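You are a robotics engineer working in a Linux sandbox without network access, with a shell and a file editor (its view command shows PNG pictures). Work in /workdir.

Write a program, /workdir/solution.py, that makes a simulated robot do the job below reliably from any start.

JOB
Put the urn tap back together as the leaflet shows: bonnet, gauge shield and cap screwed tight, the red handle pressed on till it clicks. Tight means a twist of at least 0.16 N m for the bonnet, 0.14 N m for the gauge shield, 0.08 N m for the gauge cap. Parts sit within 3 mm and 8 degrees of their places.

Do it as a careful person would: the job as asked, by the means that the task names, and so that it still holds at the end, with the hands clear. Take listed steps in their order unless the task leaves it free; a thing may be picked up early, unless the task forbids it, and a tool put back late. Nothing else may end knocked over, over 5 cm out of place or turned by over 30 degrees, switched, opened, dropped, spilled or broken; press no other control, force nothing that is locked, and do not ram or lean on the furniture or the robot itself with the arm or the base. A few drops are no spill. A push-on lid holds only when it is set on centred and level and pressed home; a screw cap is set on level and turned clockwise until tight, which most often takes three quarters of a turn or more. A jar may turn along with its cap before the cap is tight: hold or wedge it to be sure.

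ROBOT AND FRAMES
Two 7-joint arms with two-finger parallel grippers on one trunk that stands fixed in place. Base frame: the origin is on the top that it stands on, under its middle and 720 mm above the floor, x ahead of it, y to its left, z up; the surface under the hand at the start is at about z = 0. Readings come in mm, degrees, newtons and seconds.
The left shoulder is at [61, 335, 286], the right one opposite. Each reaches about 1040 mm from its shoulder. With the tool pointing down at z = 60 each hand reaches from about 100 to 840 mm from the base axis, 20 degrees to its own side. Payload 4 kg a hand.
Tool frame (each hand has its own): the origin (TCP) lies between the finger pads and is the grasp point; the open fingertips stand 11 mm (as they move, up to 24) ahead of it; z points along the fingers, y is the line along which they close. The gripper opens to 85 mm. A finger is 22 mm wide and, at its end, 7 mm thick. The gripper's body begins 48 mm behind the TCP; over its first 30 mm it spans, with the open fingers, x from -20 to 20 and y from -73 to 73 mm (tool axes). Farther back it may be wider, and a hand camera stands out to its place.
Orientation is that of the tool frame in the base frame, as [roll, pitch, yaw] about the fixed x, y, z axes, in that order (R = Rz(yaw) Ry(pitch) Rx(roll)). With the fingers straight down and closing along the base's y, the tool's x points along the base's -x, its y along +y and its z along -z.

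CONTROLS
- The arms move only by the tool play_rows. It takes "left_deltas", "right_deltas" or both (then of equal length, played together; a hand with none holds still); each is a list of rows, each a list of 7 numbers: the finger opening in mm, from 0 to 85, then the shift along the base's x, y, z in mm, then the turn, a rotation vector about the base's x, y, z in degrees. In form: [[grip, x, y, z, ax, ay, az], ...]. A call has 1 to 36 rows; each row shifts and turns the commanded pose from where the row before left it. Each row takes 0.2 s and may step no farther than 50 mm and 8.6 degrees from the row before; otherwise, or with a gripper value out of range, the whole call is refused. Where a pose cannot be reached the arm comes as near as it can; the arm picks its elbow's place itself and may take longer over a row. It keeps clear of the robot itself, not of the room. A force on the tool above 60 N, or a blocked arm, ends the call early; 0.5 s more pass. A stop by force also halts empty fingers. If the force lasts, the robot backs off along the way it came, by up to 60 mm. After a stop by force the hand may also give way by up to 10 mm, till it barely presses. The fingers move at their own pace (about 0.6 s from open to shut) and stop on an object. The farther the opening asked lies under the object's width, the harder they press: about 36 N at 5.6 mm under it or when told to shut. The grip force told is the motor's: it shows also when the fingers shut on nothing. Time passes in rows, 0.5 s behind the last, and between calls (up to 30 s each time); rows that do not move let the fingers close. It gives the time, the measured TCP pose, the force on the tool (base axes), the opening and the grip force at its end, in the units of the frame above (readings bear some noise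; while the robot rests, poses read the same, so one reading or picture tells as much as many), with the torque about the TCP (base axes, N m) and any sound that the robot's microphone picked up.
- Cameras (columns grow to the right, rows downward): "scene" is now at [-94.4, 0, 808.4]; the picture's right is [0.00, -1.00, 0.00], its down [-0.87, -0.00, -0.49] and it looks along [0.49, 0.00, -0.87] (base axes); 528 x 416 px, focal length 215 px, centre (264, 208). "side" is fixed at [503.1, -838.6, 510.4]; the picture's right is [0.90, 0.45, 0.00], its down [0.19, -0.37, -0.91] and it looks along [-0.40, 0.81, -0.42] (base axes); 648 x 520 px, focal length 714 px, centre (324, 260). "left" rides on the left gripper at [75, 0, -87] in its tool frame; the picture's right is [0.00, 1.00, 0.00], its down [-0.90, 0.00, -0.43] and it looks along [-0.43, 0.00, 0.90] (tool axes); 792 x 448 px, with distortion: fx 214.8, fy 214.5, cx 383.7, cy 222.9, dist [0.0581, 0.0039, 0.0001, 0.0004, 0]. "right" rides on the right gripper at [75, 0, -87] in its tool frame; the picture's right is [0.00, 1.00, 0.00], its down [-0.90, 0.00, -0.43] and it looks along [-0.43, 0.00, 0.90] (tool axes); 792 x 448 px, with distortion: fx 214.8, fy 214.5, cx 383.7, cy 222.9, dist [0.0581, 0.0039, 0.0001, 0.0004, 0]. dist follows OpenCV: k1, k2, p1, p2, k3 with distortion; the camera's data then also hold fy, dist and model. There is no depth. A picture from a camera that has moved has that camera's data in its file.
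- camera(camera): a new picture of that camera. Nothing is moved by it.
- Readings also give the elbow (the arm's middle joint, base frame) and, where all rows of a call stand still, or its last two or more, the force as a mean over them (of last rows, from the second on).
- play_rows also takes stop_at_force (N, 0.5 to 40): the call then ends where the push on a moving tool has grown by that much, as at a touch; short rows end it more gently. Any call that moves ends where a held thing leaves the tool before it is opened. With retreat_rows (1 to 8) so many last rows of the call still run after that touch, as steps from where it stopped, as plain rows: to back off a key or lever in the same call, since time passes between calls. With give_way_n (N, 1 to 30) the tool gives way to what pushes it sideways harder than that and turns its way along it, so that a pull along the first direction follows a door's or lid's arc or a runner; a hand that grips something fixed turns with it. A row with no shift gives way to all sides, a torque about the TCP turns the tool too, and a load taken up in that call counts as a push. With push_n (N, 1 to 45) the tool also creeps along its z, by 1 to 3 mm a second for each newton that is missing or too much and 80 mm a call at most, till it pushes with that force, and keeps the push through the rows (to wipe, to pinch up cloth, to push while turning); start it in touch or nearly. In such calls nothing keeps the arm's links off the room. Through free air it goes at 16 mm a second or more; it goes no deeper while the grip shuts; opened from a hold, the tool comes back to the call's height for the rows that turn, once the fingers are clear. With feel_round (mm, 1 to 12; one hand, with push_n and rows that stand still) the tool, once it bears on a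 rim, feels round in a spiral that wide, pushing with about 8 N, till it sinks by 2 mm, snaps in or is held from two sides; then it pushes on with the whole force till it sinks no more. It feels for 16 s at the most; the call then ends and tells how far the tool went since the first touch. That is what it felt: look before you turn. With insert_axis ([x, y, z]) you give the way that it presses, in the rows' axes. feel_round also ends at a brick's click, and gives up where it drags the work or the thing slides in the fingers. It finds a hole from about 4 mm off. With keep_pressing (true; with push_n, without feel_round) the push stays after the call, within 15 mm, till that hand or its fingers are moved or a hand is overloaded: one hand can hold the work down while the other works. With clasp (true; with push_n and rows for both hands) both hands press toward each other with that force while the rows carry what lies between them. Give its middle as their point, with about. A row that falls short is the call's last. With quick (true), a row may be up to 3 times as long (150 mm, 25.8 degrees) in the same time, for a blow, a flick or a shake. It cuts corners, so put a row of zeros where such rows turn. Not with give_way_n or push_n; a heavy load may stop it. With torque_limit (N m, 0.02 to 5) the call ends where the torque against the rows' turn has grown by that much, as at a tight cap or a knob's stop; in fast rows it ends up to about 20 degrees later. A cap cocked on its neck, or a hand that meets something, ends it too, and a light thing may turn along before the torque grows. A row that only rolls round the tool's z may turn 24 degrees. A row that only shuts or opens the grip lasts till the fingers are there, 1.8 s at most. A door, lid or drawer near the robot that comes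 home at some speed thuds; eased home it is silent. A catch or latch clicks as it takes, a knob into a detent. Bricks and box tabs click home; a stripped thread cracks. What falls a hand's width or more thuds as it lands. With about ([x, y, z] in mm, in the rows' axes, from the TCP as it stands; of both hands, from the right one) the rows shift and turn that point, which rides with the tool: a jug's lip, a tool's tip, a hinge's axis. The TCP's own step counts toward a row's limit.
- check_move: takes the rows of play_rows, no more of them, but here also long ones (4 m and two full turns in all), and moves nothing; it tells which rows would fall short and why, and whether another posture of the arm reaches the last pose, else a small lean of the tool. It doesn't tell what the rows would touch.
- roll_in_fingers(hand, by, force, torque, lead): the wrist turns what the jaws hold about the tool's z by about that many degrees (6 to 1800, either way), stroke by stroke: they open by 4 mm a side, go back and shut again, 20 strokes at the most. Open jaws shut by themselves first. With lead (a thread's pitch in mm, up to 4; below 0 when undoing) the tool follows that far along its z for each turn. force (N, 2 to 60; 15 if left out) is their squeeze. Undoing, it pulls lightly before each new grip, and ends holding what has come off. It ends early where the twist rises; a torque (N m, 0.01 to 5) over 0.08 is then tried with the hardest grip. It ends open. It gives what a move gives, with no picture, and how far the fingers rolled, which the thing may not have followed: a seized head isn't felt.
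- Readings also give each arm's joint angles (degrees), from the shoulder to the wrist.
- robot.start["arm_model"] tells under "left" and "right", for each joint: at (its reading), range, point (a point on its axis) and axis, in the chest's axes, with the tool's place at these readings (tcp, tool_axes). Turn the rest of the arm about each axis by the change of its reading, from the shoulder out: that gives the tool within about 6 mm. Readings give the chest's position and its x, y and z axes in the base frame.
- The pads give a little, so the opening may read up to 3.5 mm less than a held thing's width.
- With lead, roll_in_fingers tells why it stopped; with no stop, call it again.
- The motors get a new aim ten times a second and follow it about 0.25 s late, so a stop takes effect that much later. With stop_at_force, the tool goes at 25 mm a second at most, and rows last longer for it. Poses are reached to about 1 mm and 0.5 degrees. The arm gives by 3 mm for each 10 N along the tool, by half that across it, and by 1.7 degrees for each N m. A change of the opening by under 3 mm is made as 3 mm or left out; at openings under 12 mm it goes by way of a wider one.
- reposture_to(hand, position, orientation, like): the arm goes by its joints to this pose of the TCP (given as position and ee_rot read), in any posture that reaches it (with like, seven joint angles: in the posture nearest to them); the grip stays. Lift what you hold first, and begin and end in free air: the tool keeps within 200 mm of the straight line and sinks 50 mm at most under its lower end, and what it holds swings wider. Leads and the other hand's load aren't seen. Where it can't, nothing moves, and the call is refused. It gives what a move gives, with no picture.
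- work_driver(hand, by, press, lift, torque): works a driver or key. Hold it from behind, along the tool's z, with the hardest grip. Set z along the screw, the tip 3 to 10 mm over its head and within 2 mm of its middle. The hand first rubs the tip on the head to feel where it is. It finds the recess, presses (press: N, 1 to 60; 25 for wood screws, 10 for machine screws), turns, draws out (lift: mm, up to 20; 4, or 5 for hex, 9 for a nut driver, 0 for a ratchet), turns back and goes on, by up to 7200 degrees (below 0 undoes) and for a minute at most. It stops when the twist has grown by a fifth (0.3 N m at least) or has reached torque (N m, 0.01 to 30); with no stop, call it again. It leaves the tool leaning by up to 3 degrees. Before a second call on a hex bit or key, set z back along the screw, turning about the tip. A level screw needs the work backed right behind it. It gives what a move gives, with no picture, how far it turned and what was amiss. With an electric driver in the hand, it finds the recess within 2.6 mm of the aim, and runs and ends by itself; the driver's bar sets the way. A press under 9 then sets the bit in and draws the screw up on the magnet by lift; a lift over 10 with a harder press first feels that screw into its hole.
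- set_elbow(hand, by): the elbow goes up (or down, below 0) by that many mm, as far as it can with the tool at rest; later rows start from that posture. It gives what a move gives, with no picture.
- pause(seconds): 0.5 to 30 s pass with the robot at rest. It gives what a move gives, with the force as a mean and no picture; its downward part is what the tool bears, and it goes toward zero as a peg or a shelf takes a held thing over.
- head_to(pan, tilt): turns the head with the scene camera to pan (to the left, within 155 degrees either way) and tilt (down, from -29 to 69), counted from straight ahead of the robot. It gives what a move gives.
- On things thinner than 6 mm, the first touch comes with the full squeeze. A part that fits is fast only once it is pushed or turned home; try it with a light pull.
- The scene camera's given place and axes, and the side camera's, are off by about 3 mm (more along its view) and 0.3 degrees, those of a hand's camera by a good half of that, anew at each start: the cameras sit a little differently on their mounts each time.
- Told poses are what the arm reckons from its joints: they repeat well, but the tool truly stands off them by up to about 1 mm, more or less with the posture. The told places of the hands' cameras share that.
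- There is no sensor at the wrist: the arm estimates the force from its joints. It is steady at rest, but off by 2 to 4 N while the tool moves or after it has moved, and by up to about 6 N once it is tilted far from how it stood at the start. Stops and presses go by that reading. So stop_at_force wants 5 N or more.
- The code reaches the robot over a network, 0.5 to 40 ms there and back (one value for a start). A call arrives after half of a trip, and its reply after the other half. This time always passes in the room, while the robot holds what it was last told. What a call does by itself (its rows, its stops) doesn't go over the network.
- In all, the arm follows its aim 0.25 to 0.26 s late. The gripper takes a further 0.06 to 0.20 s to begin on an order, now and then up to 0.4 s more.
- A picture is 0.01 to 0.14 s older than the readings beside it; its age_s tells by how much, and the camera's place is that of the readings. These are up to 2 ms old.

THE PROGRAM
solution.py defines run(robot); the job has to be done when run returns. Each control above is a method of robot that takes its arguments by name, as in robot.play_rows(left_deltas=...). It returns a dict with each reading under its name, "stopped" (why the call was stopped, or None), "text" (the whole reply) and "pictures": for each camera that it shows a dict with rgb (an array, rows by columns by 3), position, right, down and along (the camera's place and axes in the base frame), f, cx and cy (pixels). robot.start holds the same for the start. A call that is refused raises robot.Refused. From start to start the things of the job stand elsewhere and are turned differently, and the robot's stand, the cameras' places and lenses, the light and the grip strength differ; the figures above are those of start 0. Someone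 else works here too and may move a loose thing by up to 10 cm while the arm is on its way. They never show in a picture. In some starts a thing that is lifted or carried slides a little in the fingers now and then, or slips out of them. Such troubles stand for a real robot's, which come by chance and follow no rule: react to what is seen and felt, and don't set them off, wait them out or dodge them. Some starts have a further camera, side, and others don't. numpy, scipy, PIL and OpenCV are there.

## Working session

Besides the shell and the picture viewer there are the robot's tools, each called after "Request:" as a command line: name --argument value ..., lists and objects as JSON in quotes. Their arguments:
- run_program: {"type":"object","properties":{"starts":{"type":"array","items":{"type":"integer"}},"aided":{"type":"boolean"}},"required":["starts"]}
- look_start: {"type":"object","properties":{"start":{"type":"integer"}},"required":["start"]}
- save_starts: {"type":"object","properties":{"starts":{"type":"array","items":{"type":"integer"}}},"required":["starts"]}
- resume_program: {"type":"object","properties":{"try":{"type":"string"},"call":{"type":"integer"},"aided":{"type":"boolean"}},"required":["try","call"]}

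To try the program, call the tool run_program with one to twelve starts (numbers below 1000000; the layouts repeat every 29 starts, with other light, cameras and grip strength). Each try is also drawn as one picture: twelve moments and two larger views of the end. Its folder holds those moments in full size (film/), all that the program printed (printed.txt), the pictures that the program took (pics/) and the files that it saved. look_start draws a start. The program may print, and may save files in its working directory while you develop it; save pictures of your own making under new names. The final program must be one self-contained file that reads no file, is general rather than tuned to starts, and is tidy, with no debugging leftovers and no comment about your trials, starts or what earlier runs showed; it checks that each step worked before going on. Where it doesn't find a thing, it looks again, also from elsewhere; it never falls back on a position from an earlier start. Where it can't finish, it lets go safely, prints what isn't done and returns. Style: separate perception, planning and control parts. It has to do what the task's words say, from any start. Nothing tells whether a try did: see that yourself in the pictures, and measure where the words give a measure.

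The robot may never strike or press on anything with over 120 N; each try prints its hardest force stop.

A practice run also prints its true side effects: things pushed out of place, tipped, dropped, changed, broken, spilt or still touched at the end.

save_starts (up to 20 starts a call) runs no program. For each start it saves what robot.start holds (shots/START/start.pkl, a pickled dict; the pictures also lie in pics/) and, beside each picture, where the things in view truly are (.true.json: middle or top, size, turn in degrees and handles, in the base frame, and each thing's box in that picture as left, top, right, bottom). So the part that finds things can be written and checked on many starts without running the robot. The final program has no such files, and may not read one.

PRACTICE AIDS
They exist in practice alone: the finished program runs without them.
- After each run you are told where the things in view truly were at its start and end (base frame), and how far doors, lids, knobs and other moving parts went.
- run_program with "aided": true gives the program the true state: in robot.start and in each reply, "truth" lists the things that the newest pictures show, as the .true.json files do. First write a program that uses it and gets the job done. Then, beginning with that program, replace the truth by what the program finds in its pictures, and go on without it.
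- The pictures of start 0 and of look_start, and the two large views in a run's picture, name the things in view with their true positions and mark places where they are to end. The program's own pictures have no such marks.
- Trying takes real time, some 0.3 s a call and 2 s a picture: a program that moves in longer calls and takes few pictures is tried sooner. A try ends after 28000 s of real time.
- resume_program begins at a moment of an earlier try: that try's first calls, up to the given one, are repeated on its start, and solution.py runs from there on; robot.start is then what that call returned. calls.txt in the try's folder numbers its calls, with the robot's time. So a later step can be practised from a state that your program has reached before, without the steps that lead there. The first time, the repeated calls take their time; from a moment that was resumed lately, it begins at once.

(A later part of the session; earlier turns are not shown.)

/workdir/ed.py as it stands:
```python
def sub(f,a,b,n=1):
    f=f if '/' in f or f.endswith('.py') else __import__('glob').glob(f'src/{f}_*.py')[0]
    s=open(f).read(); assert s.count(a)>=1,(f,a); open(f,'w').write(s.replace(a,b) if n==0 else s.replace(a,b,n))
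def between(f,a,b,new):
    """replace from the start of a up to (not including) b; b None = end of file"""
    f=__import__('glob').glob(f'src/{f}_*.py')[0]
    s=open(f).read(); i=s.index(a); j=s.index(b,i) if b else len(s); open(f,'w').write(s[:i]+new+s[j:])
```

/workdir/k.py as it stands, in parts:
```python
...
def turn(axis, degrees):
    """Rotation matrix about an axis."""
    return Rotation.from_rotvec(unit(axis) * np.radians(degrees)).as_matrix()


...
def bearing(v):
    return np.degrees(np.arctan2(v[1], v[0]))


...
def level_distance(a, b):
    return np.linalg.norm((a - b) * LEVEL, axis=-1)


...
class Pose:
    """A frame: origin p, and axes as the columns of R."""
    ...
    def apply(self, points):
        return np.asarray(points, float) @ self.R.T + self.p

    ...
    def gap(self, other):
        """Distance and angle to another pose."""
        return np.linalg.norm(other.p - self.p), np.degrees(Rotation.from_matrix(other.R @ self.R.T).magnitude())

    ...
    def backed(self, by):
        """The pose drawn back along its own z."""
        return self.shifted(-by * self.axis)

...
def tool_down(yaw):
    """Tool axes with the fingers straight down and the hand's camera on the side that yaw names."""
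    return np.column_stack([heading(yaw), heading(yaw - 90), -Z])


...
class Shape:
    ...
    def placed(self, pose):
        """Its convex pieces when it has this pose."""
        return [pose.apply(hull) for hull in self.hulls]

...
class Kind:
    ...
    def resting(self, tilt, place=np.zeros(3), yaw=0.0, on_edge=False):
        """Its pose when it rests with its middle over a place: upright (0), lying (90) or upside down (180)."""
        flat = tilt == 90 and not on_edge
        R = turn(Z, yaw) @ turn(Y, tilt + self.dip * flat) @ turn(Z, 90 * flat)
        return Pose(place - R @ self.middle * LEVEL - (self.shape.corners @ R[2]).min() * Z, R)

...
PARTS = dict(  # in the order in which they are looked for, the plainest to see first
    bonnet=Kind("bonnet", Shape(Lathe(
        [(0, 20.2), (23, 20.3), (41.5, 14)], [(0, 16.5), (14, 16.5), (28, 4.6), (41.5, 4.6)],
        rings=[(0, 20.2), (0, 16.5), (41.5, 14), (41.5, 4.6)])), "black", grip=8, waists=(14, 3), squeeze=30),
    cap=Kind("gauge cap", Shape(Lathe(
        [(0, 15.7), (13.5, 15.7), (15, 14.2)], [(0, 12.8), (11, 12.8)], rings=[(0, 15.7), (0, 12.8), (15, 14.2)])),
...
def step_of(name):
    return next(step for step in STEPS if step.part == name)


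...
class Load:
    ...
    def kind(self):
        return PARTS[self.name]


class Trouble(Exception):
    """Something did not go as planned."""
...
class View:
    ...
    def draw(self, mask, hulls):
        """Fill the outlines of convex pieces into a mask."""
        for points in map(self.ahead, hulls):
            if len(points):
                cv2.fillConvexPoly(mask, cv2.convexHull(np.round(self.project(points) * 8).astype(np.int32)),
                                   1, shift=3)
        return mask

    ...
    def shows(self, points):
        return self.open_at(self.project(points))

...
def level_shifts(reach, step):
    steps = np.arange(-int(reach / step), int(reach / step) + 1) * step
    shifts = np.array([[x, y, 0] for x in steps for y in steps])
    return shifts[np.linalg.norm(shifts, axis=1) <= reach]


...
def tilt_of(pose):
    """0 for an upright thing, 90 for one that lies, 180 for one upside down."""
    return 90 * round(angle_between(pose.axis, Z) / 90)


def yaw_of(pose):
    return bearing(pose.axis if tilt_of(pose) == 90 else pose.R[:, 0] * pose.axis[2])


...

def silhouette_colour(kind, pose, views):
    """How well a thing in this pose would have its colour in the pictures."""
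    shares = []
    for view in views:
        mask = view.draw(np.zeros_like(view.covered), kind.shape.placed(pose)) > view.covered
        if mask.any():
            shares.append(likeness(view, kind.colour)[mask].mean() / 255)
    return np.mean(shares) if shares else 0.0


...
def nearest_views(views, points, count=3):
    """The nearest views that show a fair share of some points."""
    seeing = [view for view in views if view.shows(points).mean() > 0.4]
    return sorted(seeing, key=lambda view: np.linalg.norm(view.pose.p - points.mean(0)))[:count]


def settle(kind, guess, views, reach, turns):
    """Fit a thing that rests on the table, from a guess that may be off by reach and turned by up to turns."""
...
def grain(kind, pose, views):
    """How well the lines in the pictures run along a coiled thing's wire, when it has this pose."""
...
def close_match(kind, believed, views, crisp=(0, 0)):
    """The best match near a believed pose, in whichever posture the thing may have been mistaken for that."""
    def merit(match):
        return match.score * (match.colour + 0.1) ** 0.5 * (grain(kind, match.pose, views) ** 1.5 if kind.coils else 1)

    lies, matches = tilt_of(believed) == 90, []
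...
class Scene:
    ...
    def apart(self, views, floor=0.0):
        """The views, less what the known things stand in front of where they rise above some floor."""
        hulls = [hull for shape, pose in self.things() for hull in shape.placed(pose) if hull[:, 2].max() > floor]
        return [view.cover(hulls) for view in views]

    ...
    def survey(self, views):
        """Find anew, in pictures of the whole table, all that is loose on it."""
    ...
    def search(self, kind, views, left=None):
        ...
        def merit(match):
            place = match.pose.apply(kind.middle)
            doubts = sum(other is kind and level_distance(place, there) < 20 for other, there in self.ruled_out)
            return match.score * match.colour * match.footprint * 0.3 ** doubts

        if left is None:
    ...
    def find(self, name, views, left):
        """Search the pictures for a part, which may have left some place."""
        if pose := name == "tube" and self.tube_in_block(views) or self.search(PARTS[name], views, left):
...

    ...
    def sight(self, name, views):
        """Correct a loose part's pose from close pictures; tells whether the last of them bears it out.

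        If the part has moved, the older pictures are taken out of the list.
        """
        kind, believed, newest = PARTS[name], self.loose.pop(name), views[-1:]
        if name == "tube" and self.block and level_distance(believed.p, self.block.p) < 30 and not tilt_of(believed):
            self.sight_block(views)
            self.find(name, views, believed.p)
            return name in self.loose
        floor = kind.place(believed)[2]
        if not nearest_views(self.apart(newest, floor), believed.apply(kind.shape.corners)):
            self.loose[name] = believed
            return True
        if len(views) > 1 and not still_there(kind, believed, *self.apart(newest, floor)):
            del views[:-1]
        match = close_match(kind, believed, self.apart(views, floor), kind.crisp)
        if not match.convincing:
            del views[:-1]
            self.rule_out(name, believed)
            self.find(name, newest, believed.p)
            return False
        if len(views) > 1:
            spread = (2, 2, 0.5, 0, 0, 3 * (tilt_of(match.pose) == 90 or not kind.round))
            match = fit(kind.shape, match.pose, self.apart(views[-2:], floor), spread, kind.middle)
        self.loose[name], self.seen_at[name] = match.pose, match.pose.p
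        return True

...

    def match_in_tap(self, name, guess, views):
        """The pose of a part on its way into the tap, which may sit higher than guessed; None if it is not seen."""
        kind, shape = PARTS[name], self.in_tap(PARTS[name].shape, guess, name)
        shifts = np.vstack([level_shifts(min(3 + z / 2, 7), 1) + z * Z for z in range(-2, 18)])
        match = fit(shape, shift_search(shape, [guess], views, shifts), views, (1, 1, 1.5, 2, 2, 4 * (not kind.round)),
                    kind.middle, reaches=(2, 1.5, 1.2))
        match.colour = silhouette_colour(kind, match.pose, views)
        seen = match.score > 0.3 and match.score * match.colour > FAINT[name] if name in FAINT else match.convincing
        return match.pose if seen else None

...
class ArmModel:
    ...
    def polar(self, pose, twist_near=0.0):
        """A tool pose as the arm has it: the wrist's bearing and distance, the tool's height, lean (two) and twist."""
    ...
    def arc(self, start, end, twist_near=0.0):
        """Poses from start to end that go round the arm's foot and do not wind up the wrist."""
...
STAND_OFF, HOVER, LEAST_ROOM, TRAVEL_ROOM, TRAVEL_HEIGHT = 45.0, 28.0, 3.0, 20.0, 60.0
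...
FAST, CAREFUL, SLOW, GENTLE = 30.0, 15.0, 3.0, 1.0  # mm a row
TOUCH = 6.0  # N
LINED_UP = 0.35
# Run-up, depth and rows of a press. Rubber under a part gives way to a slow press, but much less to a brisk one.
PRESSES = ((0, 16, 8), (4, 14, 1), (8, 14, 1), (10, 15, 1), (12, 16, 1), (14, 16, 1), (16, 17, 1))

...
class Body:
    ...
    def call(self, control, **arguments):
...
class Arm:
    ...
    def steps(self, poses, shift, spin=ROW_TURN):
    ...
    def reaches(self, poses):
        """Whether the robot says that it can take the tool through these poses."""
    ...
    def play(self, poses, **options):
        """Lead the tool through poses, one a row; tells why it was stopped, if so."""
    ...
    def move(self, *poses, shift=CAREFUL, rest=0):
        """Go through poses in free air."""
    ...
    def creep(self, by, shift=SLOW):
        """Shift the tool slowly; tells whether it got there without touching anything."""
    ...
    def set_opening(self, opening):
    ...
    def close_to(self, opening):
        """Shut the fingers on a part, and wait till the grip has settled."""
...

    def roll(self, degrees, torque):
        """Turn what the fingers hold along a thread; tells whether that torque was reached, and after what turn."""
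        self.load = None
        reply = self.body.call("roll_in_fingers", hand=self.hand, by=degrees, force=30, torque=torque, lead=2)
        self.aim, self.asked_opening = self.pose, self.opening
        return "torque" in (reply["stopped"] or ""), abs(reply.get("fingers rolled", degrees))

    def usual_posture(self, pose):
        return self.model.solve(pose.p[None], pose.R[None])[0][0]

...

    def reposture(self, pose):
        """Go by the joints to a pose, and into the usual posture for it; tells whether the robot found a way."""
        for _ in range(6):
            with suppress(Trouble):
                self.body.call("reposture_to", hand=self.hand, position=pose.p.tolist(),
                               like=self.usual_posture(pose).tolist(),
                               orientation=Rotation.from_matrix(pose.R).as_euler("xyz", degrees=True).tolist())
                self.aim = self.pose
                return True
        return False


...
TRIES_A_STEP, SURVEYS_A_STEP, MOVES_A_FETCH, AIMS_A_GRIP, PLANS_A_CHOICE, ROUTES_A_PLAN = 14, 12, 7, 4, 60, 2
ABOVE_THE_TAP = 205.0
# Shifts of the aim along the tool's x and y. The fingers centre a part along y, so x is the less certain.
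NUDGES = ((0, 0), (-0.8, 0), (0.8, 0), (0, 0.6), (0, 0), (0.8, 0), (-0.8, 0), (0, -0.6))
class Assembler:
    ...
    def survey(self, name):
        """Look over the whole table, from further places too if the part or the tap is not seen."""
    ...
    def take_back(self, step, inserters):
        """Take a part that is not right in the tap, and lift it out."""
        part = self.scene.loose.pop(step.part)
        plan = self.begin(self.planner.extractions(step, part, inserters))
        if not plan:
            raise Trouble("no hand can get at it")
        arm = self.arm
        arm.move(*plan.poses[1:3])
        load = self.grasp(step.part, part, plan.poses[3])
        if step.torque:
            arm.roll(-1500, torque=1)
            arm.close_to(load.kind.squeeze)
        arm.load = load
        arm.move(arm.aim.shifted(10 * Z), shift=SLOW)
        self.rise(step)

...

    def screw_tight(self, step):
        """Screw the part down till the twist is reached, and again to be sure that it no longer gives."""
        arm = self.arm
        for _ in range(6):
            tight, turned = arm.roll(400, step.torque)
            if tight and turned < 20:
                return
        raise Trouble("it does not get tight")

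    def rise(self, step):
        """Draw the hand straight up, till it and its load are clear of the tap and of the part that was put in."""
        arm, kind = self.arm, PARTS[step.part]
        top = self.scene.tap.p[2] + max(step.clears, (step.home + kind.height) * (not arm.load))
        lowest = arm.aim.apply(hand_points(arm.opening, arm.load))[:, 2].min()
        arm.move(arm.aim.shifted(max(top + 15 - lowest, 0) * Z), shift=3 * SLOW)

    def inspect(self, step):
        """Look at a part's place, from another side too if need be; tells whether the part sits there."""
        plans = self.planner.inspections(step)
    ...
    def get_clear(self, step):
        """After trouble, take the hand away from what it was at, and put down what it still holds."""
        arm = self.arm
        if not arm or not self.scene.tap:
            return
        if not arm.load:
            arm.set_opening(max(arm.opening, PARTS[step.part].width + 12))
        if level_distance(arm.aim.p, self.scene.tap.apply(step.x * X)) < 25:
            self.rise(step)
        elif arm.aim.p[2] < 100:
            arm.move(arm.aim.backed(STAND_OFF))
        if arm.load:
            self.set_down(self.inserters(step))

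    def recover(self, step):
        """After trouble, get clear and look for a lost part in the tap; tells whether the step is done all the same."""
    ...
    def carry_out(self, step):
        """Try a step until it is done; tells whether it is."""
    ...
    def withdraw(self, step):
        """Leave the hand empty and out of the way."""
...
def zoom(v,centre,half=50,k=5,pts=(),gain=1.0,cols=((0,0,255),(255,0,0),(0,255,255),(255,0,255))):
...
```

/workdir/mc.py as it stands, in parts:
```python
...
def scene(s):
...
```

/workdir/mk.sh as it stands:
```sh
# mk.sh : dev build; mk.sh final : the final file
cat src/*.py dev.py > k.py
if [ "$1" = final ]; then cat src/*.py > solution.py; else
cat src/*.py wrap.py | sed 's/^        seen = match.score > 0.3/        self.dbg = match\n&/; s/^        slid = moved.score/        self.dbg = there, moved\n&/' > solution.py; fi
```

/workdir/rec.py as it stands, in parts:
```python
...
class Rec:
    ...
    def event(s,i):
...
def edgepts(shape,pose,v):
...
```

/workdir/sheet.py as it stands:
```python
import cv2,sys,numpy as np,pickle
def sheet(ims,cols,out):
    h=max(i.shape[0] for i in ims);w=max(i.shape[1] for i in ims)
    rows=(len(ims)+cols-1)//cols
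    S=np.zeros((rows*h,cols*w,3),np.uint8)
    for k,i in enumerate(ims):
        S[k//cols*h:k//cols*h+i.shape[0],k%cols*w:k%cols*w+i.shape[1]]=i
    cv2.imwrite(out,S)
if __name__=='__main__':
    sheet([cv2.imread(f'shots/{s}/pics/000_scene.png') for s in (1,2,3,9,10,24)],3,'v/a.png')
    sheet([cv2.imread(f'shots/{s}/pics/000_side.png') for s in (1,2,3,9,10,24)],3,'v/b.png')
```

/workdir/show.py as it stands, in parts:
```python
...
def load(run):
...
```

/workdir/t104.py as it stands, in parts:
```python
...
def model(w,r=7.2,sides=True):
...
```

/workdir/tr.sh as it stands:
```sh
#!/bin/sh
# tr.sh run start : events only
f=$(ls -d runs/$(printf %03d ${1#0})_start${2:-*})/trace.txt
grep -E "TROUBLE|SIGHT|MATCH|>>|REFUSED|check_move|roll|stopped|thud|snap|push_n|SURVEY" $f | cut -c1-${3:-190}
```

```bash
cd /workdir && python - <<'EOF'
from ed import *
sub('m', "LINED_UP = 0.35\n", """LINED_UP = 0.35
STROKE, MOST_TWIST = 110.0, 135.0  # a wrist that is wound farther swings the elbow round toward the robot's body
""")
between('m', "    def roll(self", "    def usual_posture", '''    def stroke(self, way, torque):
        """Turn what is between the fingers down (way 1) or up (-1) a thread, let go, and wind the wrist back.

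        Tells whether that torque was reached with hardly a turn.
        """
        self.load = None
        room = MOST_TWIST + way * self.model.polar(self.aim, self.twist)[5]
        reply = self.body.call("roll_in_fingers", hand=self.hand, by=way * float(np.clip(room, 30, STROKE)),
                               force=30, torque=torque, lead=2)
        self.aim, self.asked_opening = self.pose, self.opening
        if self.holds:
            self.set_opening(self.opening + 12)
        back = Pose(self.aim.p, tool_down(bearing(self.aim.p - self.model.foot) + way * STROKE / 2))
        self.move(*self.model.arc(self.aim, back, self.twist))
        return "torque" in (reply["stopped"] or "") and abs(reply["fingers rolled"]) < 20

''')
between('m', "    def reposture(self", None, '''    def reposture(self, pose, like=None):
        """Go by the joints to a pose, in the usual posture or one like that; tells whether the robot found a way."""
        like = self.usual_posture(pose) if like is None else like
        for _ in range(6):
            with suppress(Trouble):
                self.body.call("reposture_to", hand=self.hand, position=pose.p.tolist(), like=like.tolist(),
                               orientation=Rotation.from_matrix(pose.R).as_euler("xyz", degrees=True).tolist())
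                self.aim = self.pose
                return True
        return False

    def make_room(self, goal):
        """Shift toward the usual posture, in steps so small that the tool stays put, till a pose is in reach."""
        pose, usual = self.pose, self.usual_posture(self.pose)
        for like in np.linspace(self.joints, usual, int(abs(usual - self.joints)[:6].max() / 10) + 1)[1:]:
            if self.reaches([goal]) or not self.reposture(pose, like):
                return
''')
between('p', "    def screw_tight", "    def rise", '''    def screw_tight(self, step):
        """Screw the part down till the twist is reached, and again to be sure that it no longer gives."""
        if not any(self.arm.stroke(1, step.torque) for _ in range(STROKES_A_THREAD)):
            raise Trouble("it does not get tight")

    def unscrew(self, kind):
        """Undo the part in the fingers till a light pull lifts it."""
        arm = self.arm
        for _ in range(STROKES_A_THREAD):
            grip = arm.aim
            if arm.creep(5 * Z, GENTLE):
                return
            arm.move(grip, shift=SLOW)
            arm.stroke(-1, torque=1)
            arm.close_to(kind.squeeze)
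        raise Trouble("it does not come off")

''')
sub('p', """            arm.roll(-1500, torque=1)
            arm.close_to(load.kind.squeeze)
""", """            self.unscrew(load.kind)
""")
sub('p', "ABOVE_THE_TAP = 205.0\n", "STROKES_A_THREAD = 24\nABOVE_THE_TAP = 205.0\n")
sub('p', """        if level_distance(arm.aim.p, self.scene.tap.apply(step.x * X)) < 25:
            self.rise(step)
        elif arm.aim.p[2] < 100:
            arm.move(arm.aim.backed(STAND_OFF))
""", """        arm.make_room(arm.aim.backed(STAND_OFF))
        if level_distance(arm.aim.p, self.scene.tap.apply(step.x * X)) < 25:
            self.rise(step)
        elif arm.aim.p[2] < 100:
            arm.play(arm.steps([arm.aim.backed(STAND_OFF)], CAREFUL))
""")
EOF
sh mk.sh final; sed -n '/^def zoom/,/^def [a-y]/p' dev.py; grep -n "^def " dev.py
```

```text
def zoom(v,centre,half=50,k=5,pts=(),gain=1.0,cols=((0,0,255),(255,0,0),(0,255,255),(255,0,255))):
    c=np.round(v.project(np.array(centre,float)) if len(centre)==3 else centre).astype(int)
    hx,hy=(half,half) if np.isscalar(half) else half
    M=np.array([[k,0,(hx-c[0])*k],[0,k,(hy-c[1])*k]],float)
    im=cv2.warpAffine(cv2.convertScaleAbs(v.rgb[:,:,::-1],alpha=gain),M,(int(2*hx*k),int(2*hy*k)),flags=cv2.INTER_CUBIC)
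    for P,col in zip(pts,cols):
        P=np.asarray(P,float)
        if len(P)==0: continue
        for u in (v.project(P) if P.shape[-1]==3 else P).reshape(-1,2):
            u=M@[*u,1]
            if abs(u).max()<5000: cv2.circle(im,(int(u[0]*8),int(u[1]*8)),8,col,-1,cv2.LINE_AA,3)
    return im
def circ(c,r,n=60,R=np.eye(3)):
4:def tri(obs):
10:def loadpic(f):
12:def toolpose(r,h): return Pose(np.array(r[h+'_position'],float), Rotation.from_euler('xyz',r[h+'_ee_rot'],degrees=True).as_matrix())
13:def zoom(v,centre,half=50,k=5,pts=(),gain=1.0,cols=((0,0,255),(255,0,0),(0,255,255),(255,0,255))):
25:def circ(c,r,n=60,R=np.eye(3)):
27:def seg(a,b,n=20): return np.linspace(np.array(a,float),np.array(b,float),n)
28:def boxpts(lo,hi,n=15):
33:def delta(v): return Pose(np.array(v[:3],float),Rotation.from_rotvec(np.radians(v[3:6])).as_matrix())
34:def paramfit(build,x0,views,prior=None,reaches=(5,3,2,1.5,1.5,1.2),verbose=True):
61:def rawedges(piece,eye,pp):
```

```bash
cd /workdir && cat > t131.py <<'EOF'
from rec import *
R=Rec(61,82); ims=[]
for i in (48,49,50,51):
    sc,(n,views),e=R.event(i); v=views[-1]; k=PARTS[n]; bel=sc.loose[n]; true=k.resting(0,np.array([66.5,-25,0]))
    del sc.loose[n]; va=sc.apart([v])[0]
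    m=close_match(k,bel,[va]); mt=settle(k,true,[va],3,0)
    print(i,len(views),'shown believed %.2f true %.2f'%(va.shows(bel.apply(k.shape.corners)).mean(),va.shows(true.apply(k.shape.corners)).mean()),'match',tilt_of(m.pose),round(m.score,2),m.edges,round(m.colour,2),'shown %.2f'%va.shows(m.pose.apply(k.shape.corners)).mean(),'true',round(mt.score,2),mt.edges,round(mt.colour,2), v.pose.p.round())
    w=copy(v); w.rgb=v.rgb.copy(); w.rgb[...,2]=np.where(va.covered,np.minimum(w.rgb[...,2].astype(int)+70,255),w.rgb[...,2])
    ims.append(zoom(w,true.p,70,3,[edgepts(k.shape,m.pose,v)[::3]]))
R=Rec(61,79)
for i in (78,80,82,86):
    sc,(n,views),e=R.event(i); v=views[-1]; k=PARTS[n]; bel=sc.loose[n]; del sc.loose[n]
    m=close_match(k,bel,sc.apart([v]),k.crisp); print(i,len(views),tilt_of(m.pose),round(m.score,2),m.edges,round(m.colour,2))
    ims.append(zoom(v,m.pose.p,70,3,[edgepts(k.shape,m.pose,v)[::3]]))
cv2.imwrite('v/131.png',np.vstack([np.hstack(ims[:4]),np.hstack(ims[4:])]))
sc,(views,),e=R.event(0)
import k as K
oc=K.candidates
def cand(kind,*a):
    r=oc(kind,*a)
    if kind is PARTS['cap']:
        for m in r: print('cand',m.pose.apply(kind.middle).round(),tilt_of(m.pose),'score %.2f col %.2f foot %.3f'%(m.score,m.colour,m.footprint), 'merit %.3f'%(m.score*m.colour*m.footprint))
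    return r
K.candidates=cand
sc.survey(views); print(sc.loose['cap'].p)
EOF
python t131.py
```

```text
48 1 shown believed 0.86 true 0.83 match 90 0.8 54 0.97 shown 0.44 true 0.8 101 0.81 [248. -74. 126.]
49 2 shown believed 0.89 true 1.00 match 0 0.91 131 0.9 shown 1.00 true 0.9 131 0.91 [150. -47. 214.]
50 2 shown believed 0.86 true 0.81 match 90 0.98 43 1.0 shown 0.42 true 0.75 101 0.85 [248. -74. 125.]
51 2 shown believed 0.86 true 1.00 match 0 0.88 130 0.9 shown 1.00 true 0.88 130 0.91 [166. -56. 205.]
78 1 0 0.03 132 0.83
80 2 0 0.03 74 0.87
82 2 0 0.03 74 0.87
86 1 0 1.02 135 0.59
cand [ 334. -466.    8.] 0 score 0.46 col 0.76 foot 0.470 merit 0.165
cand [101. -31.   8.] 0 score 0.75 col 0.37 foot 0.358 merit 0.100
cand [ 334. -461.   15.] 90 score 0.32 col 0.67 foot 0.198 merit 0.042
cand [106. -31.  15.] 90 score 0.38 col 0.38 foot 0.162 merit 0.024
cand [105. -31.  15.] 90 score 0.28 col 0.37 foot 0.162 merit 0.017
cand [ 335. -466.    8.] 180 score 0.30 col 0.75 foot 0.329 merit 0.074
cand [102. -29.   7.] 180 score 0.59 col 0.37 foot 0.251 merit 0.055
[ 334.12 -465.97    0.16]
```

View /workdir/v/131.png

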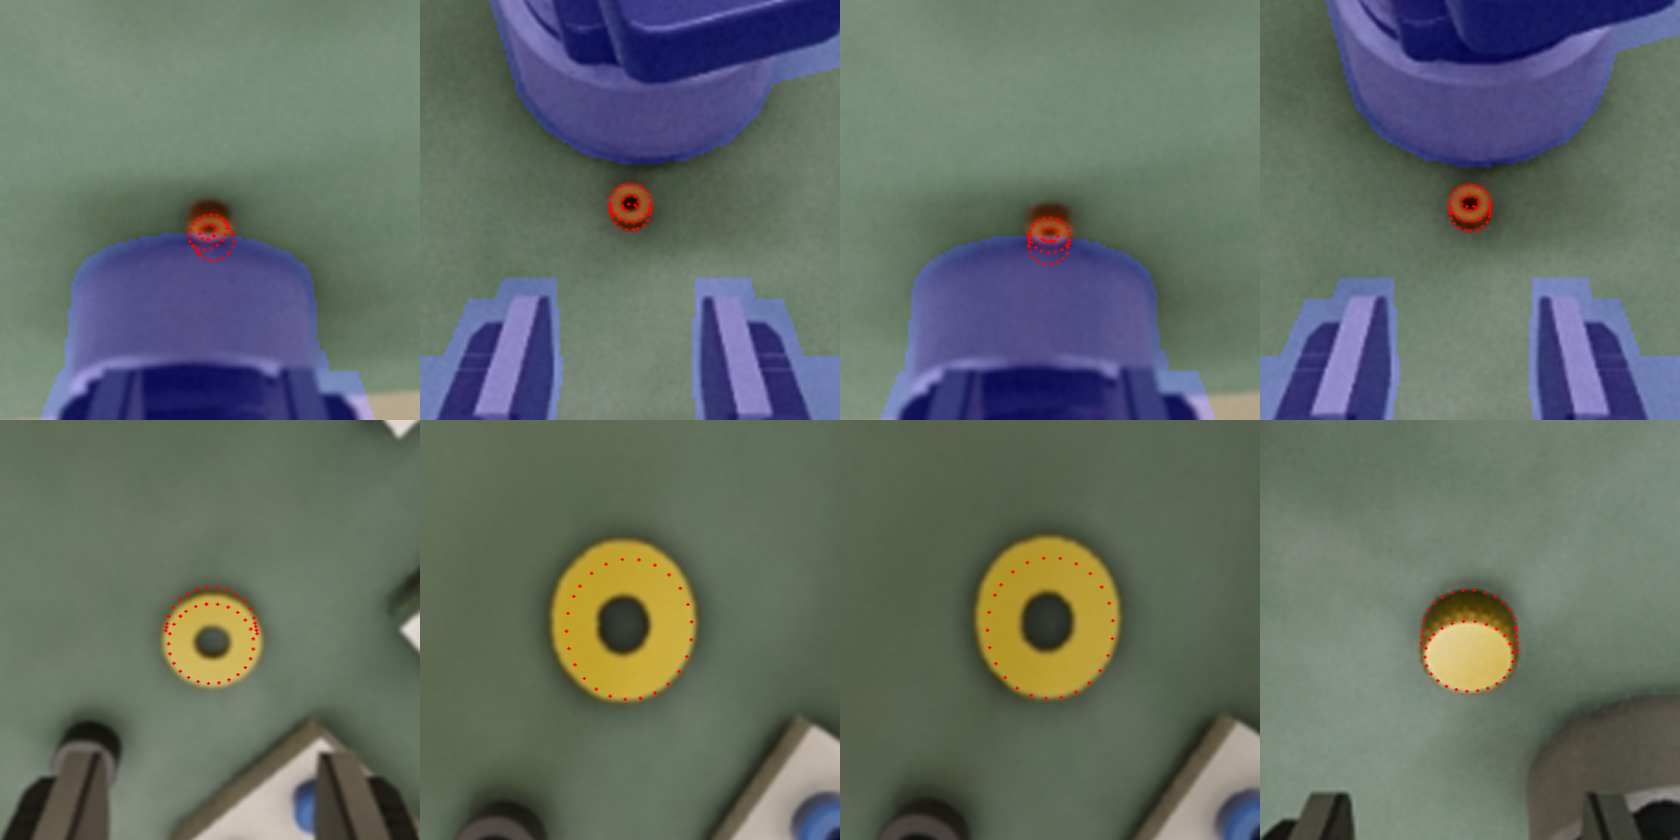

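```bash
cd /workdir && python - <<'EOF'
from ed import *
sub('g', """        return match.score * (match.colour + 0.1) ** 0.5 * (grain(kind, match.pose, views) ** 1.5 if kind.coils else 1)
""", """        shown = max(view.shows(match.pose.apply(kind.shape.corners)).mean() for view in views)
        coiled = grain(kind, match.pose, views) ** 1.5 if kind.coils else 1
        return match.score * ((match.colour + 0.1) * shown) ** 0.5 * coiled
""")
sub('g', """            place = match.pose.apply(kind.middle)
            doubts = sum(other is kind and level_distance(place, there) < 20 for other, there in self.ruled_out)
            return match.score * match.colour * match.footprint * 0.3 ** doubts
""", """            return match.score * match.colour * match.footprint * 0.3 ** self.doubts(kind, match.pose)
""")
sub('g', """            self.find(name, newest, believed.p)
            return False
""", """            self.find(name, newest, believed.p)
            if name in self.loose and self.doubts(kind, self.loose[name]) > 1:
                del self.loose[name]
            return False
""")
sub('g', """    def match_in_tap(self""", '''    def doubts(self, kind, pose):
        """How often a thing has been ruled out in about this place."""
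        place = pose.apply(kind.middle)
        return sum(other is kind and level_distance(place, there) < 20 for other, there in self.ruled_out)

    def match_in_tap(self''')
EOF
sh mk.sh final; cat src_bak_060/*.py dev.py > k_old.py; nproc
cat > t132.py <<'EOF'
from rec import *
import k_old
from multiprocessing import Pool
cv2.setNumThreads(1)
def job(d):
    run,start=d[5:8],d.split('start')[1]; out=[]; n=0
    try: R=Rec(run,start)
    except Exception as x: return 0,[]
    for i,e in enumerate(R.events):
        if e['what']!='sight': continue
        sc,(name,views),e=R.event(i); k=PARTS[name]; bel=sc.loose.pop(name)
        if name=='tube' and not tilt_of(bel): continue
        va=sc.apart(views[-1:],k.place(bel)[2])
        pts=np.vstack([bel.apply(k.shape.corners)+s for s in level_shifts(10,10)])
        if va[0].shows(pts).mean()>0.995 or not nearest_views(va,bel.apply(k.shape.corners)): continue
        n+=1
        new=close_match(k,bel,va,k.crisp); old=k_old.close_match(k,bel,va,k.crisp)
        d,a=new.pose.gap(old.pose)
        if d>0.5 or a>3:
            t=e['truth'].get(k.label); f=lambda m:'%s t%d y%.0f s%.2f'%(m.pose.apply(k.middle).round(1),tilt_of(m.pose),yaw_of(m.pose),m.score)
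            out.append('%s/%s E%d %s old %s new %s true %s'%(run,start,i,name,f(old),f(new),t and (t['centre'],t['tilt'])))
    return n,out
if __name__=='__main__':
    ds=[f[:-8] for f in sorted(glob.glob('runs/0[56]*/rec.pkl'))]
    with Pool(4) as p: res=p.map(job,ds,1)
    print(len(ds),sum(r[0] for r in res))
    for r in res:
        for o in r[1]: print(o)
EOF
OMP_NUM_THREADS=1 OPENBLAS_NUM_THREADS=1 timeout 560 python t132.py
```

```text
2
62 424
050/10 E23 cup old [  91.2 -260.5   10.8] t90 y-106 s0.76 new [  91.7 -258.6   11.1] t0 y-107 s0.74 true ([92.0, -258.0, 11.0], 90)
057/55 E77 shield old [238.7 122.9  14.1] t90 y161 s0.42 new [254.9 122.   13.9] t90 y-14 s0.35 true None
061/82 E48 seal old [ 59.1 -23.8   7. ] t90 y5 s0.80 new [ 65.9 -25.    3.9] t0 y0 s0.85 true ([66.0, -25.0, 4.0], 0)
061/82 E50 seal old [ 58.8 -22.5   7. ] t90 y-19 s0.98 new [ 65.9 -24.7   3.9] t0 y5 s0.79 true ([66.0, -25.0, 4.0], 0)
061/82 E52 seal old [ 58.9 -22.7   7. ] t90 y-15 s1.00 new [ 65.9 -24.6   4. ] t0 y-19 s0.81 true ([66.0, -25.0, 4.0], 0)
061/82 E54 seal old [ 58.8 -21.5   7. ] t90 y-34 s0.85 new [ 65.1 -24.4   3.9] t0 y-15 s0.86 true ([66.0, -25.0, 4.0], 0)
061/82 E56 seal old [ 58.8 -22.7   7. ] t90 y-20 s0.97 new [ 65.8 -24.7   3.9] t0 y0 s0.88 true ([66.0, -25.0, 4.0], 0)
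061/82 E58 seal old [ 58.9 -22.6   7.1] t90 y-18 s1.00 new [ 66.2 -24.7   3.9] t0 y-20 s0.86 true ([66.0, -25.0, 4.0], 0)
061/82 E60 seal old [ 58.9 -22.6   7. ] t90 y-19 s0.98 new [ 66.4 -24.8   3.9] t0 y-18 s0.79 true ([66.0, -25.0, 4.0], 0)
061/82 E64 seal old [ 59.  -22.2   7. ] t90 y-22 s0.89 new [ 66.4 -24.7   3.9] t0 y0 s0.85 true ([66.0, -25.0, 4.0], 0)
061/82 E66 seal old [ 58.9 -23.    7.1] t90 y-4 s0.82 new [ 66.  -24.7   4. ] t0 y-22 s0.79 true ([66.0, -25.0, 4.0], 0)
```

```bash
cd /workdir && python - <<'EOF'
from ed import *
sub('g', "        return match.score * ((match.colour + 0.1) * shown) ** 0.5 * coiled\n", "        return match.score * (match.colour + 0.1) ** 0.5 * min(shown / 0.7, 1) * coiled\n")
EOF
sh mk.sh final; OMP_NUM_THREADS=1 OPENBLAS_NUM_THREADS=1 timeout 560 python t132.py | cut -c1-150; ls *.py | grep -v '^t[0-9]' | tr '\n' ' '; grep -l "resume\|Assembler(" *.py | head -20
```

```text
62 424
050/10 E23 cup old [  91.2 -260.5   10.8] t90 y-106 s0.76 new [  91.7 -258.6   11.1] t0 y-107 s0.74 true ([92.0, -258.0, 11.0], 90)
057/55 E77 shield old [238.7 122.9  14.1] t90 y161 s0.42 new [254.9 122.   13.9] t90 y-14 s0.35 true None
059/57 E71 shield old [140.3  83.   14.2] t90 y150 s0.59 new [135.5  85.7  13.7] t90 y-30 s0.44 true None
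061/82 E48 seal old [ 59.1 -23.8   7. ] t90 y5 s0.80 new [ 65.9 -25.    3.9] t0 y0 s0.85 true ([66.0, -25.0, 4.0], 0)
061/82 E50 seal old [ 58.8 -22.5   7. ] t90 y-19 s0.98 new [ 65.9 -24.7   3.9] t0 y5 s0.79 true ([66.0, -25.0, 4.0], 0)
061/82 E52 seal old [ 58.9 -22.7   7. ] t90 y-15 s1.00 new [ 65.9 -24.6   4. ] t0 y-19 s0.81 true ([66.0, -25.0, 4.0], 0)
061/82 E54 seal old [ 58.8 -21.5   7. ] t90 y-34 s0.85 new [ 65.1 -24.4   3.9] t0 y-15 s0.86 true ([66.0, -25.0, 4.0], 0)
061/82 E56 seal old [ 58.8 -22.7   7. ] t90 y-20 s0.97 new [ 65.8 -24.7   3.9] t0 y0 s0.88 true ([66.0, -25.0, 4.0], 0)
061/82 E58 seal old [ 58.9 -22.6   7.1] t90 y-18 s1.00 new [ 66.2 -24.7   3.9] t0 y-20 s0.86 true ([66.0, -25.0, 4.0], 0)
061/82 E60 seal old [ 58.9 -22.6   7. ] t90 y-19 s0.98 new [ 66.4 -24.8   3.9] t0 y-18 s0.79 true ([66.0, -25.0, 4.0], 0)
061/82 E62 seal old [ 58.9 -22.8   7. ] t90 y-19 s0.98 new [ 66.1 -24.8   3.9] t0 y-19 s0.73 true ([66.0, -25.0, 4.0], 0)
061/82 E64 seal old [ 59.  -22.2   7. ] t90 y-22 s0.89 new [ 66.4 -24.7   3.9] t0 y0 s0.85 true ([66.0, -25.0, 4.0], 0)
061/82 E66 seal old [ 58.9 -23.    7.1] t90 y-4 s0.82 new [ 66.  -24.7   4. ] t0 y-22 s0.79 true ([66.0, -25.0, 4.0], 0)
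dev.py e1.py e10.py e11.py e12.py e2.py e3.py e4.py e5.py e6.py e7.py e8.py e9.py eB.py ed.py explib.py fix1.py fix10.py fix11.py fix12.py fix13.py fix14.py fix15.py fix2.py fix3.py fix4.py fix5.py fix6.py fix7.py fix8.py fix9.py jab.py jab2.py jab3.py k.py k_old.py mc.py mc2.py mc3.py mkexp.py mkres.py pl.py pre1.py pre2.py pre3.py pre4.py pre5.py pre6.py pre7.py rec.py sheet.py show.py sol_dev_034.py solution.py st1.py surv.py tab.py tab2.py wrap.py wrap_lines.py x1.py x2.py x3.py x4.py k.py
k_old.py
mkres.py
sol_dev_034.py
solution.py
x1.py
x2.py
x3.py
x4.py
```

```bash
cd /workdir && python - <<'EOF'
from ed import *
sub('g', """        shown = max(view.shows(match.pose.apply(kind.shape.corners)).mean() for view in views)
""", """        shown = max(shown_share(kind, match.pose, view) for view in views)
""")
sub('g', "def silhouette_colour(", '''def shown_share(kind, pose, view):
    """The share of a thing's silhouette that is not covered in a view."""
    mask = view.draw(np.zeros_like(view.covered), kind.shape.placed(pose))
    return (mask > view.covered).sum() / max(mask.sum(), 1)


def silhouette_colour(''')
EOF
sh mk.sh final; OMP_NUM_THREADS=1 OPENBLAS_NUM_THREADS=1 timeout 560 python t132.py | cut -c1-150; cat mkres.py; cat pre7.py
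```

```text
62 424
057/55 E77 shield old [238.7 122.9  14.1] t90 y161 s0.42 new [254.9 122.   13.9] t90 y-14 s0.35 true None
061/82 E48 seal old [ 59.1 -23.8   7. ] t90 y5 s0.80 new [ 65.9 -25.    3.9] t0 y0 s0.85 true ([66.0, -25.0, 4.0], 0)
061/82 E50 seal old [ 58.8 -22.5   7. ] t90 y-19 s0.98 new [ 65.9 -24.7   3.9] t0 y5 s0.79 true ([66.0, -25.0, 4.0], 0)
061/82 E52 seal old [ 58.9 -22.7   7. ] t90 y-15 s1.00 new [ 65.9 -24.6   4. ] t0 y-19 s0.81 true ([66.0, -25.0, 4.0], 0)
061/82 E54 seal old [ 58.8 -21.5   7. ] t90 y-34 s0.85 new [ 65.1 -24.4   3.9] t0 y-15 s0.86 true ([66.0, -25.0, 4.0], 0)
061/82 E56 seal old [ 58.8 -22.7   7. ] t90 y-20 s0.97 new [ 65.8 -24.7   3.9] t0 y0 s0.88 true ([66.0, -25.0, 4.0], 0)
061/82 E58 seal old [ 58.9 -22.6   7.1] t90 y-18 s1.00 new [ 66.2 -24.7   3.9] t0 y-20 s0.86 true ([66.0, -25.0, 4.0], 0)
061/82 E60 seal old [ 58.9 -22.6   7. ] t90 y-19 s0.98 new [ 66.4 -24.8   3.9] t0 y-18 s0.79 true ([66.0, -25.0, 4.0], 0)
061/82 E62 seal old [ 58.9 -22.8   7. ] t90 y-19 s0.98 new [ 66.1 -24.8   3.9] t0 y-19 s0.73 true ([66.0, -25.0, 4.0], 0)
061/82 E64 seal old [ 59.  -22.2   7. ] t90 y-22 s0.89 new [ 66.4 -24.7   3.9] t0 y0 s0.85 true ([66.0, -25.0, 4.0], 0)
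061/82 E66 seal old [ 58.9 -23.    7.1] t90 y-4 s0.82 new [ 66.  -24.7   4. ] t0 y-22 s0.79 true ([66.0, -25.0, 4.0], 0)
# mkres.py RUN START CALL prelude.py : solution.py for resume_program; prelude defines go(job, robot)
from rec import *
import base64,zlib,subprocess
run,s,call=map(int,sys.argv[1:4]); R=Rec(run,s)
ev=[i for i,e in enumerate(R.events) if e['n']<=call]; e=R.events[ev[-1]+1 if ev[-1]+1<len(R.events) else ev[-1]]
mounts={}
for i,x in enumerate(R.events):
    if x['what']=='sight_load':
        _,v,tool,_=R.un(x['args']); h=R.pics[v.index].get('hand') or None
        # which hand: the trace names it
        h=[l.split()[4] for l in open(R.dir+'/trace.txt') if ' PIC %d '%v.index in l][0]
        m=tool.inverse()@v.pose; mounts[h]=(m.p,m.R)
for h in HANDS: mounts.setdefault(h,list(mounts.values())[0])
keep={k:R.start[k] for k in('arm_model','chest position','chest axes')}
blob=base64.b64encode(zlib.compress(pickle.dumps(dict(start=keep,mounts=mounts,state=e['state'],maps=[o['maps'] for o in R.events if 'maps' in o and o['n']<=call][-1])))).decode()
subprocess.run('sh mk.sh',shell=True)
open('solution.py','a').write('''
import base64,zlib
_S=_pk.loads(zlib.decompress(base64.b64decode(%r)))
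def _un(x):
    if isinstance(x,tuple) and x[0]=='pose': return Pose(x[1],x[2])
    if isinstance(x,tuple) and x[0]=='load': return Load(x[1],_un(x[2]),x[3])
    if isinstance(x,dict): return {a:_un(b) for a,b in x.items()}
    return x
camera_mount=lambda picture,tool: Pose(*_S['mounts'][picture])
def _run(robot):
    robot.start={**robot.start,**_S['start'],'pictures':{h:h for h in HANDS}}
    job=Assembler(robot)
    for f in('tap','block','loose','fitted','handled','wall'): setattr(job.scene,f,_un(_S['state'][f]))
    job.scene.free,job.scene.clutter,job.scene.strange=_S['maps'][0],_S['maps'][1].astype(float),_S['maps'][2]
    go(job,robot)
'''%blob+open(sys.argv[4]).read())
def go(job, robot):
    job.arm = job.arms['left']
    print(job.carry_out(step_of('seal')))
    job.withdraw(step_of('seal'))
```

```bash
cd /workdir && sh tr.sh 57 55 150 | grep -A7 -B3 "E77 " ; cat > pre8.py <<'EOF'
def go(job, robot):
    job.arm = arm = job.arms['right']; step = step_of('bonnet')
    job.scene.handled['bonnet'].last_place = job.scene.tap.p + 90 * Z
    try:
        print('recover', job.recover(step))
    except Trouble as t: print('T', t)
    print(job.carry_out(step))
    job.withdraw(step)
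EOF
python mkres.py 61 79 245 pre8.py
```

```text
652 1052.7 E75 SIGHT 0.3s shield [247.1 122.5  14. ] tilt 93 yaw -14
659 1078.9 >> take right cost 11.1 lean 0
660 1078.9 E76 SIGHT 0.5s shield [246.7 123.4  14.4] tilt 93 yaw -13
662 1081.2 E77 SIGHT 0.3s shield [238.7 122.9  14.1] tilt 93 yaw 161
667 1096.2 >> take right cost 6.3 lean 50
668 1096.2 E78 SIGHT 0.4s shield [237.9 120.5  13.8] tilt 93 yaw 161
670 1098.5 E79 SIGHT 0.4s shield [237.4 120.8  13.8] tilt 93 yaw 161
676 1108.4 >> set_down 
677 1108.4 E80 SIGHT_LOAD 0.7s shield slid False 0.08 0.32 held [-52.1   0.   76.9] ax [ 39.2   0.  -41.8] | [205.1 132.4  46.5] tilt 93 yaw 161
682 1116.6 E81 SIGHT_LOAD 0.7s shield slid False 0.03 0.21 held [-52.1   0.   76.9] ax [ 39.2   0.  -41.8] | [199.9 190.2  83.3] tilt 0 yaw 161
684 1119.3 r play (7, array([  0. ,   0. , -20.3])) {'stop_at_force': 6.0} -> [195.9 176.2 108.2] F [-1.2  0.7 -0.9] w 31.3 37.7 q [46, 43, -44, 130, 
```

Request:
resume_program --try "060_start79" --call 228 --aided true

```text
start 79: the program ran to its end; ended at 847 s after 218 calls; force stops 0; side effects: none; picture: runs/066_start79/film.png
truly, at the start (base frame, mm): seat cup middle [126.0, 103.0, 11.0], turned 56.0 degrees; valve stem middle [95.0, 149.0, 26.0], turned -137.0 degrees; valve spring middle [212.0, -227.0, 8.0], turned -175.0 degrees; gauge seal middle [89.0, -128.0, 4.0], turned -31.0 degrees; sight tube middle [292.0, 118.0, 54.0], turned -91.0 degrees; bonnet middle [167.0, 175.0, 21.0], turned -121.0 degrees; tap handle middle [370.0, 238.0, 9.0], turned -138.0 degrees; gauge shield middle [116.0, 27.0, 14.0], turned 138.0 degrees; gauge cap middle [102.0, -30.0, 8.0], turned 136.0 degrees; leaflet middle [442.0, -70.0, 133.0], turned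 -93.0 degrees; draining block middle [292.0, 143.0, 9.0], turned -91.0 degrees
truly, at the end (base frame, mm): seat cup middle [231.0, -12.0, 69.0], turned 25.0 degrees; valve stem middle [231.0, -12.0, 92.0], turned -168.0 degrees; valve spring middle [231.0, -12.0, 92.0], turned -163.0 degrees; gauge seal middle [89.0, -128.0, 4.0], turned -31.0 degrees; sight tube middle [292.0, 118.0, 54.0], turned -91.0 degrees; bonnet middle [230.0, -11.0, 85.0], turned -33.0 degrees; tap handle middle [370.0, 238.0, 9.0], turned -138.0 degrees; gauge shield middle [116.0, 27.0, 14.0], turned 138.0 degrees; gauge cap middle [102.0, -30.0, 8.0], turned 136.0 degrees; leaflet middle [506.0, -710.0, 133.0], turned -91.0 degrees; wash arm middle [280.0, -707.0, 13.0], turned -91.0 degrees; rinse arm middle [352.0, -708.0, 10.0], turned -91.0 degrees; folded blue t-shirt middle [160.0, 542.0, 31.0], turned -89.0 degrees; folded blue t-shirt middle [161.0, 534.0, 10.0], turned -92.0 degrees; thrust washer middle [335.0, -468.0, 3.0], turned -91.0 degrees; wash jet middle [222.0, -453.0, 17.0], turned -91.0 degrees
T a pose is out of reach
bonnet: it is not to be seen
True
calls 218 t 847.4 cpu 33
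```

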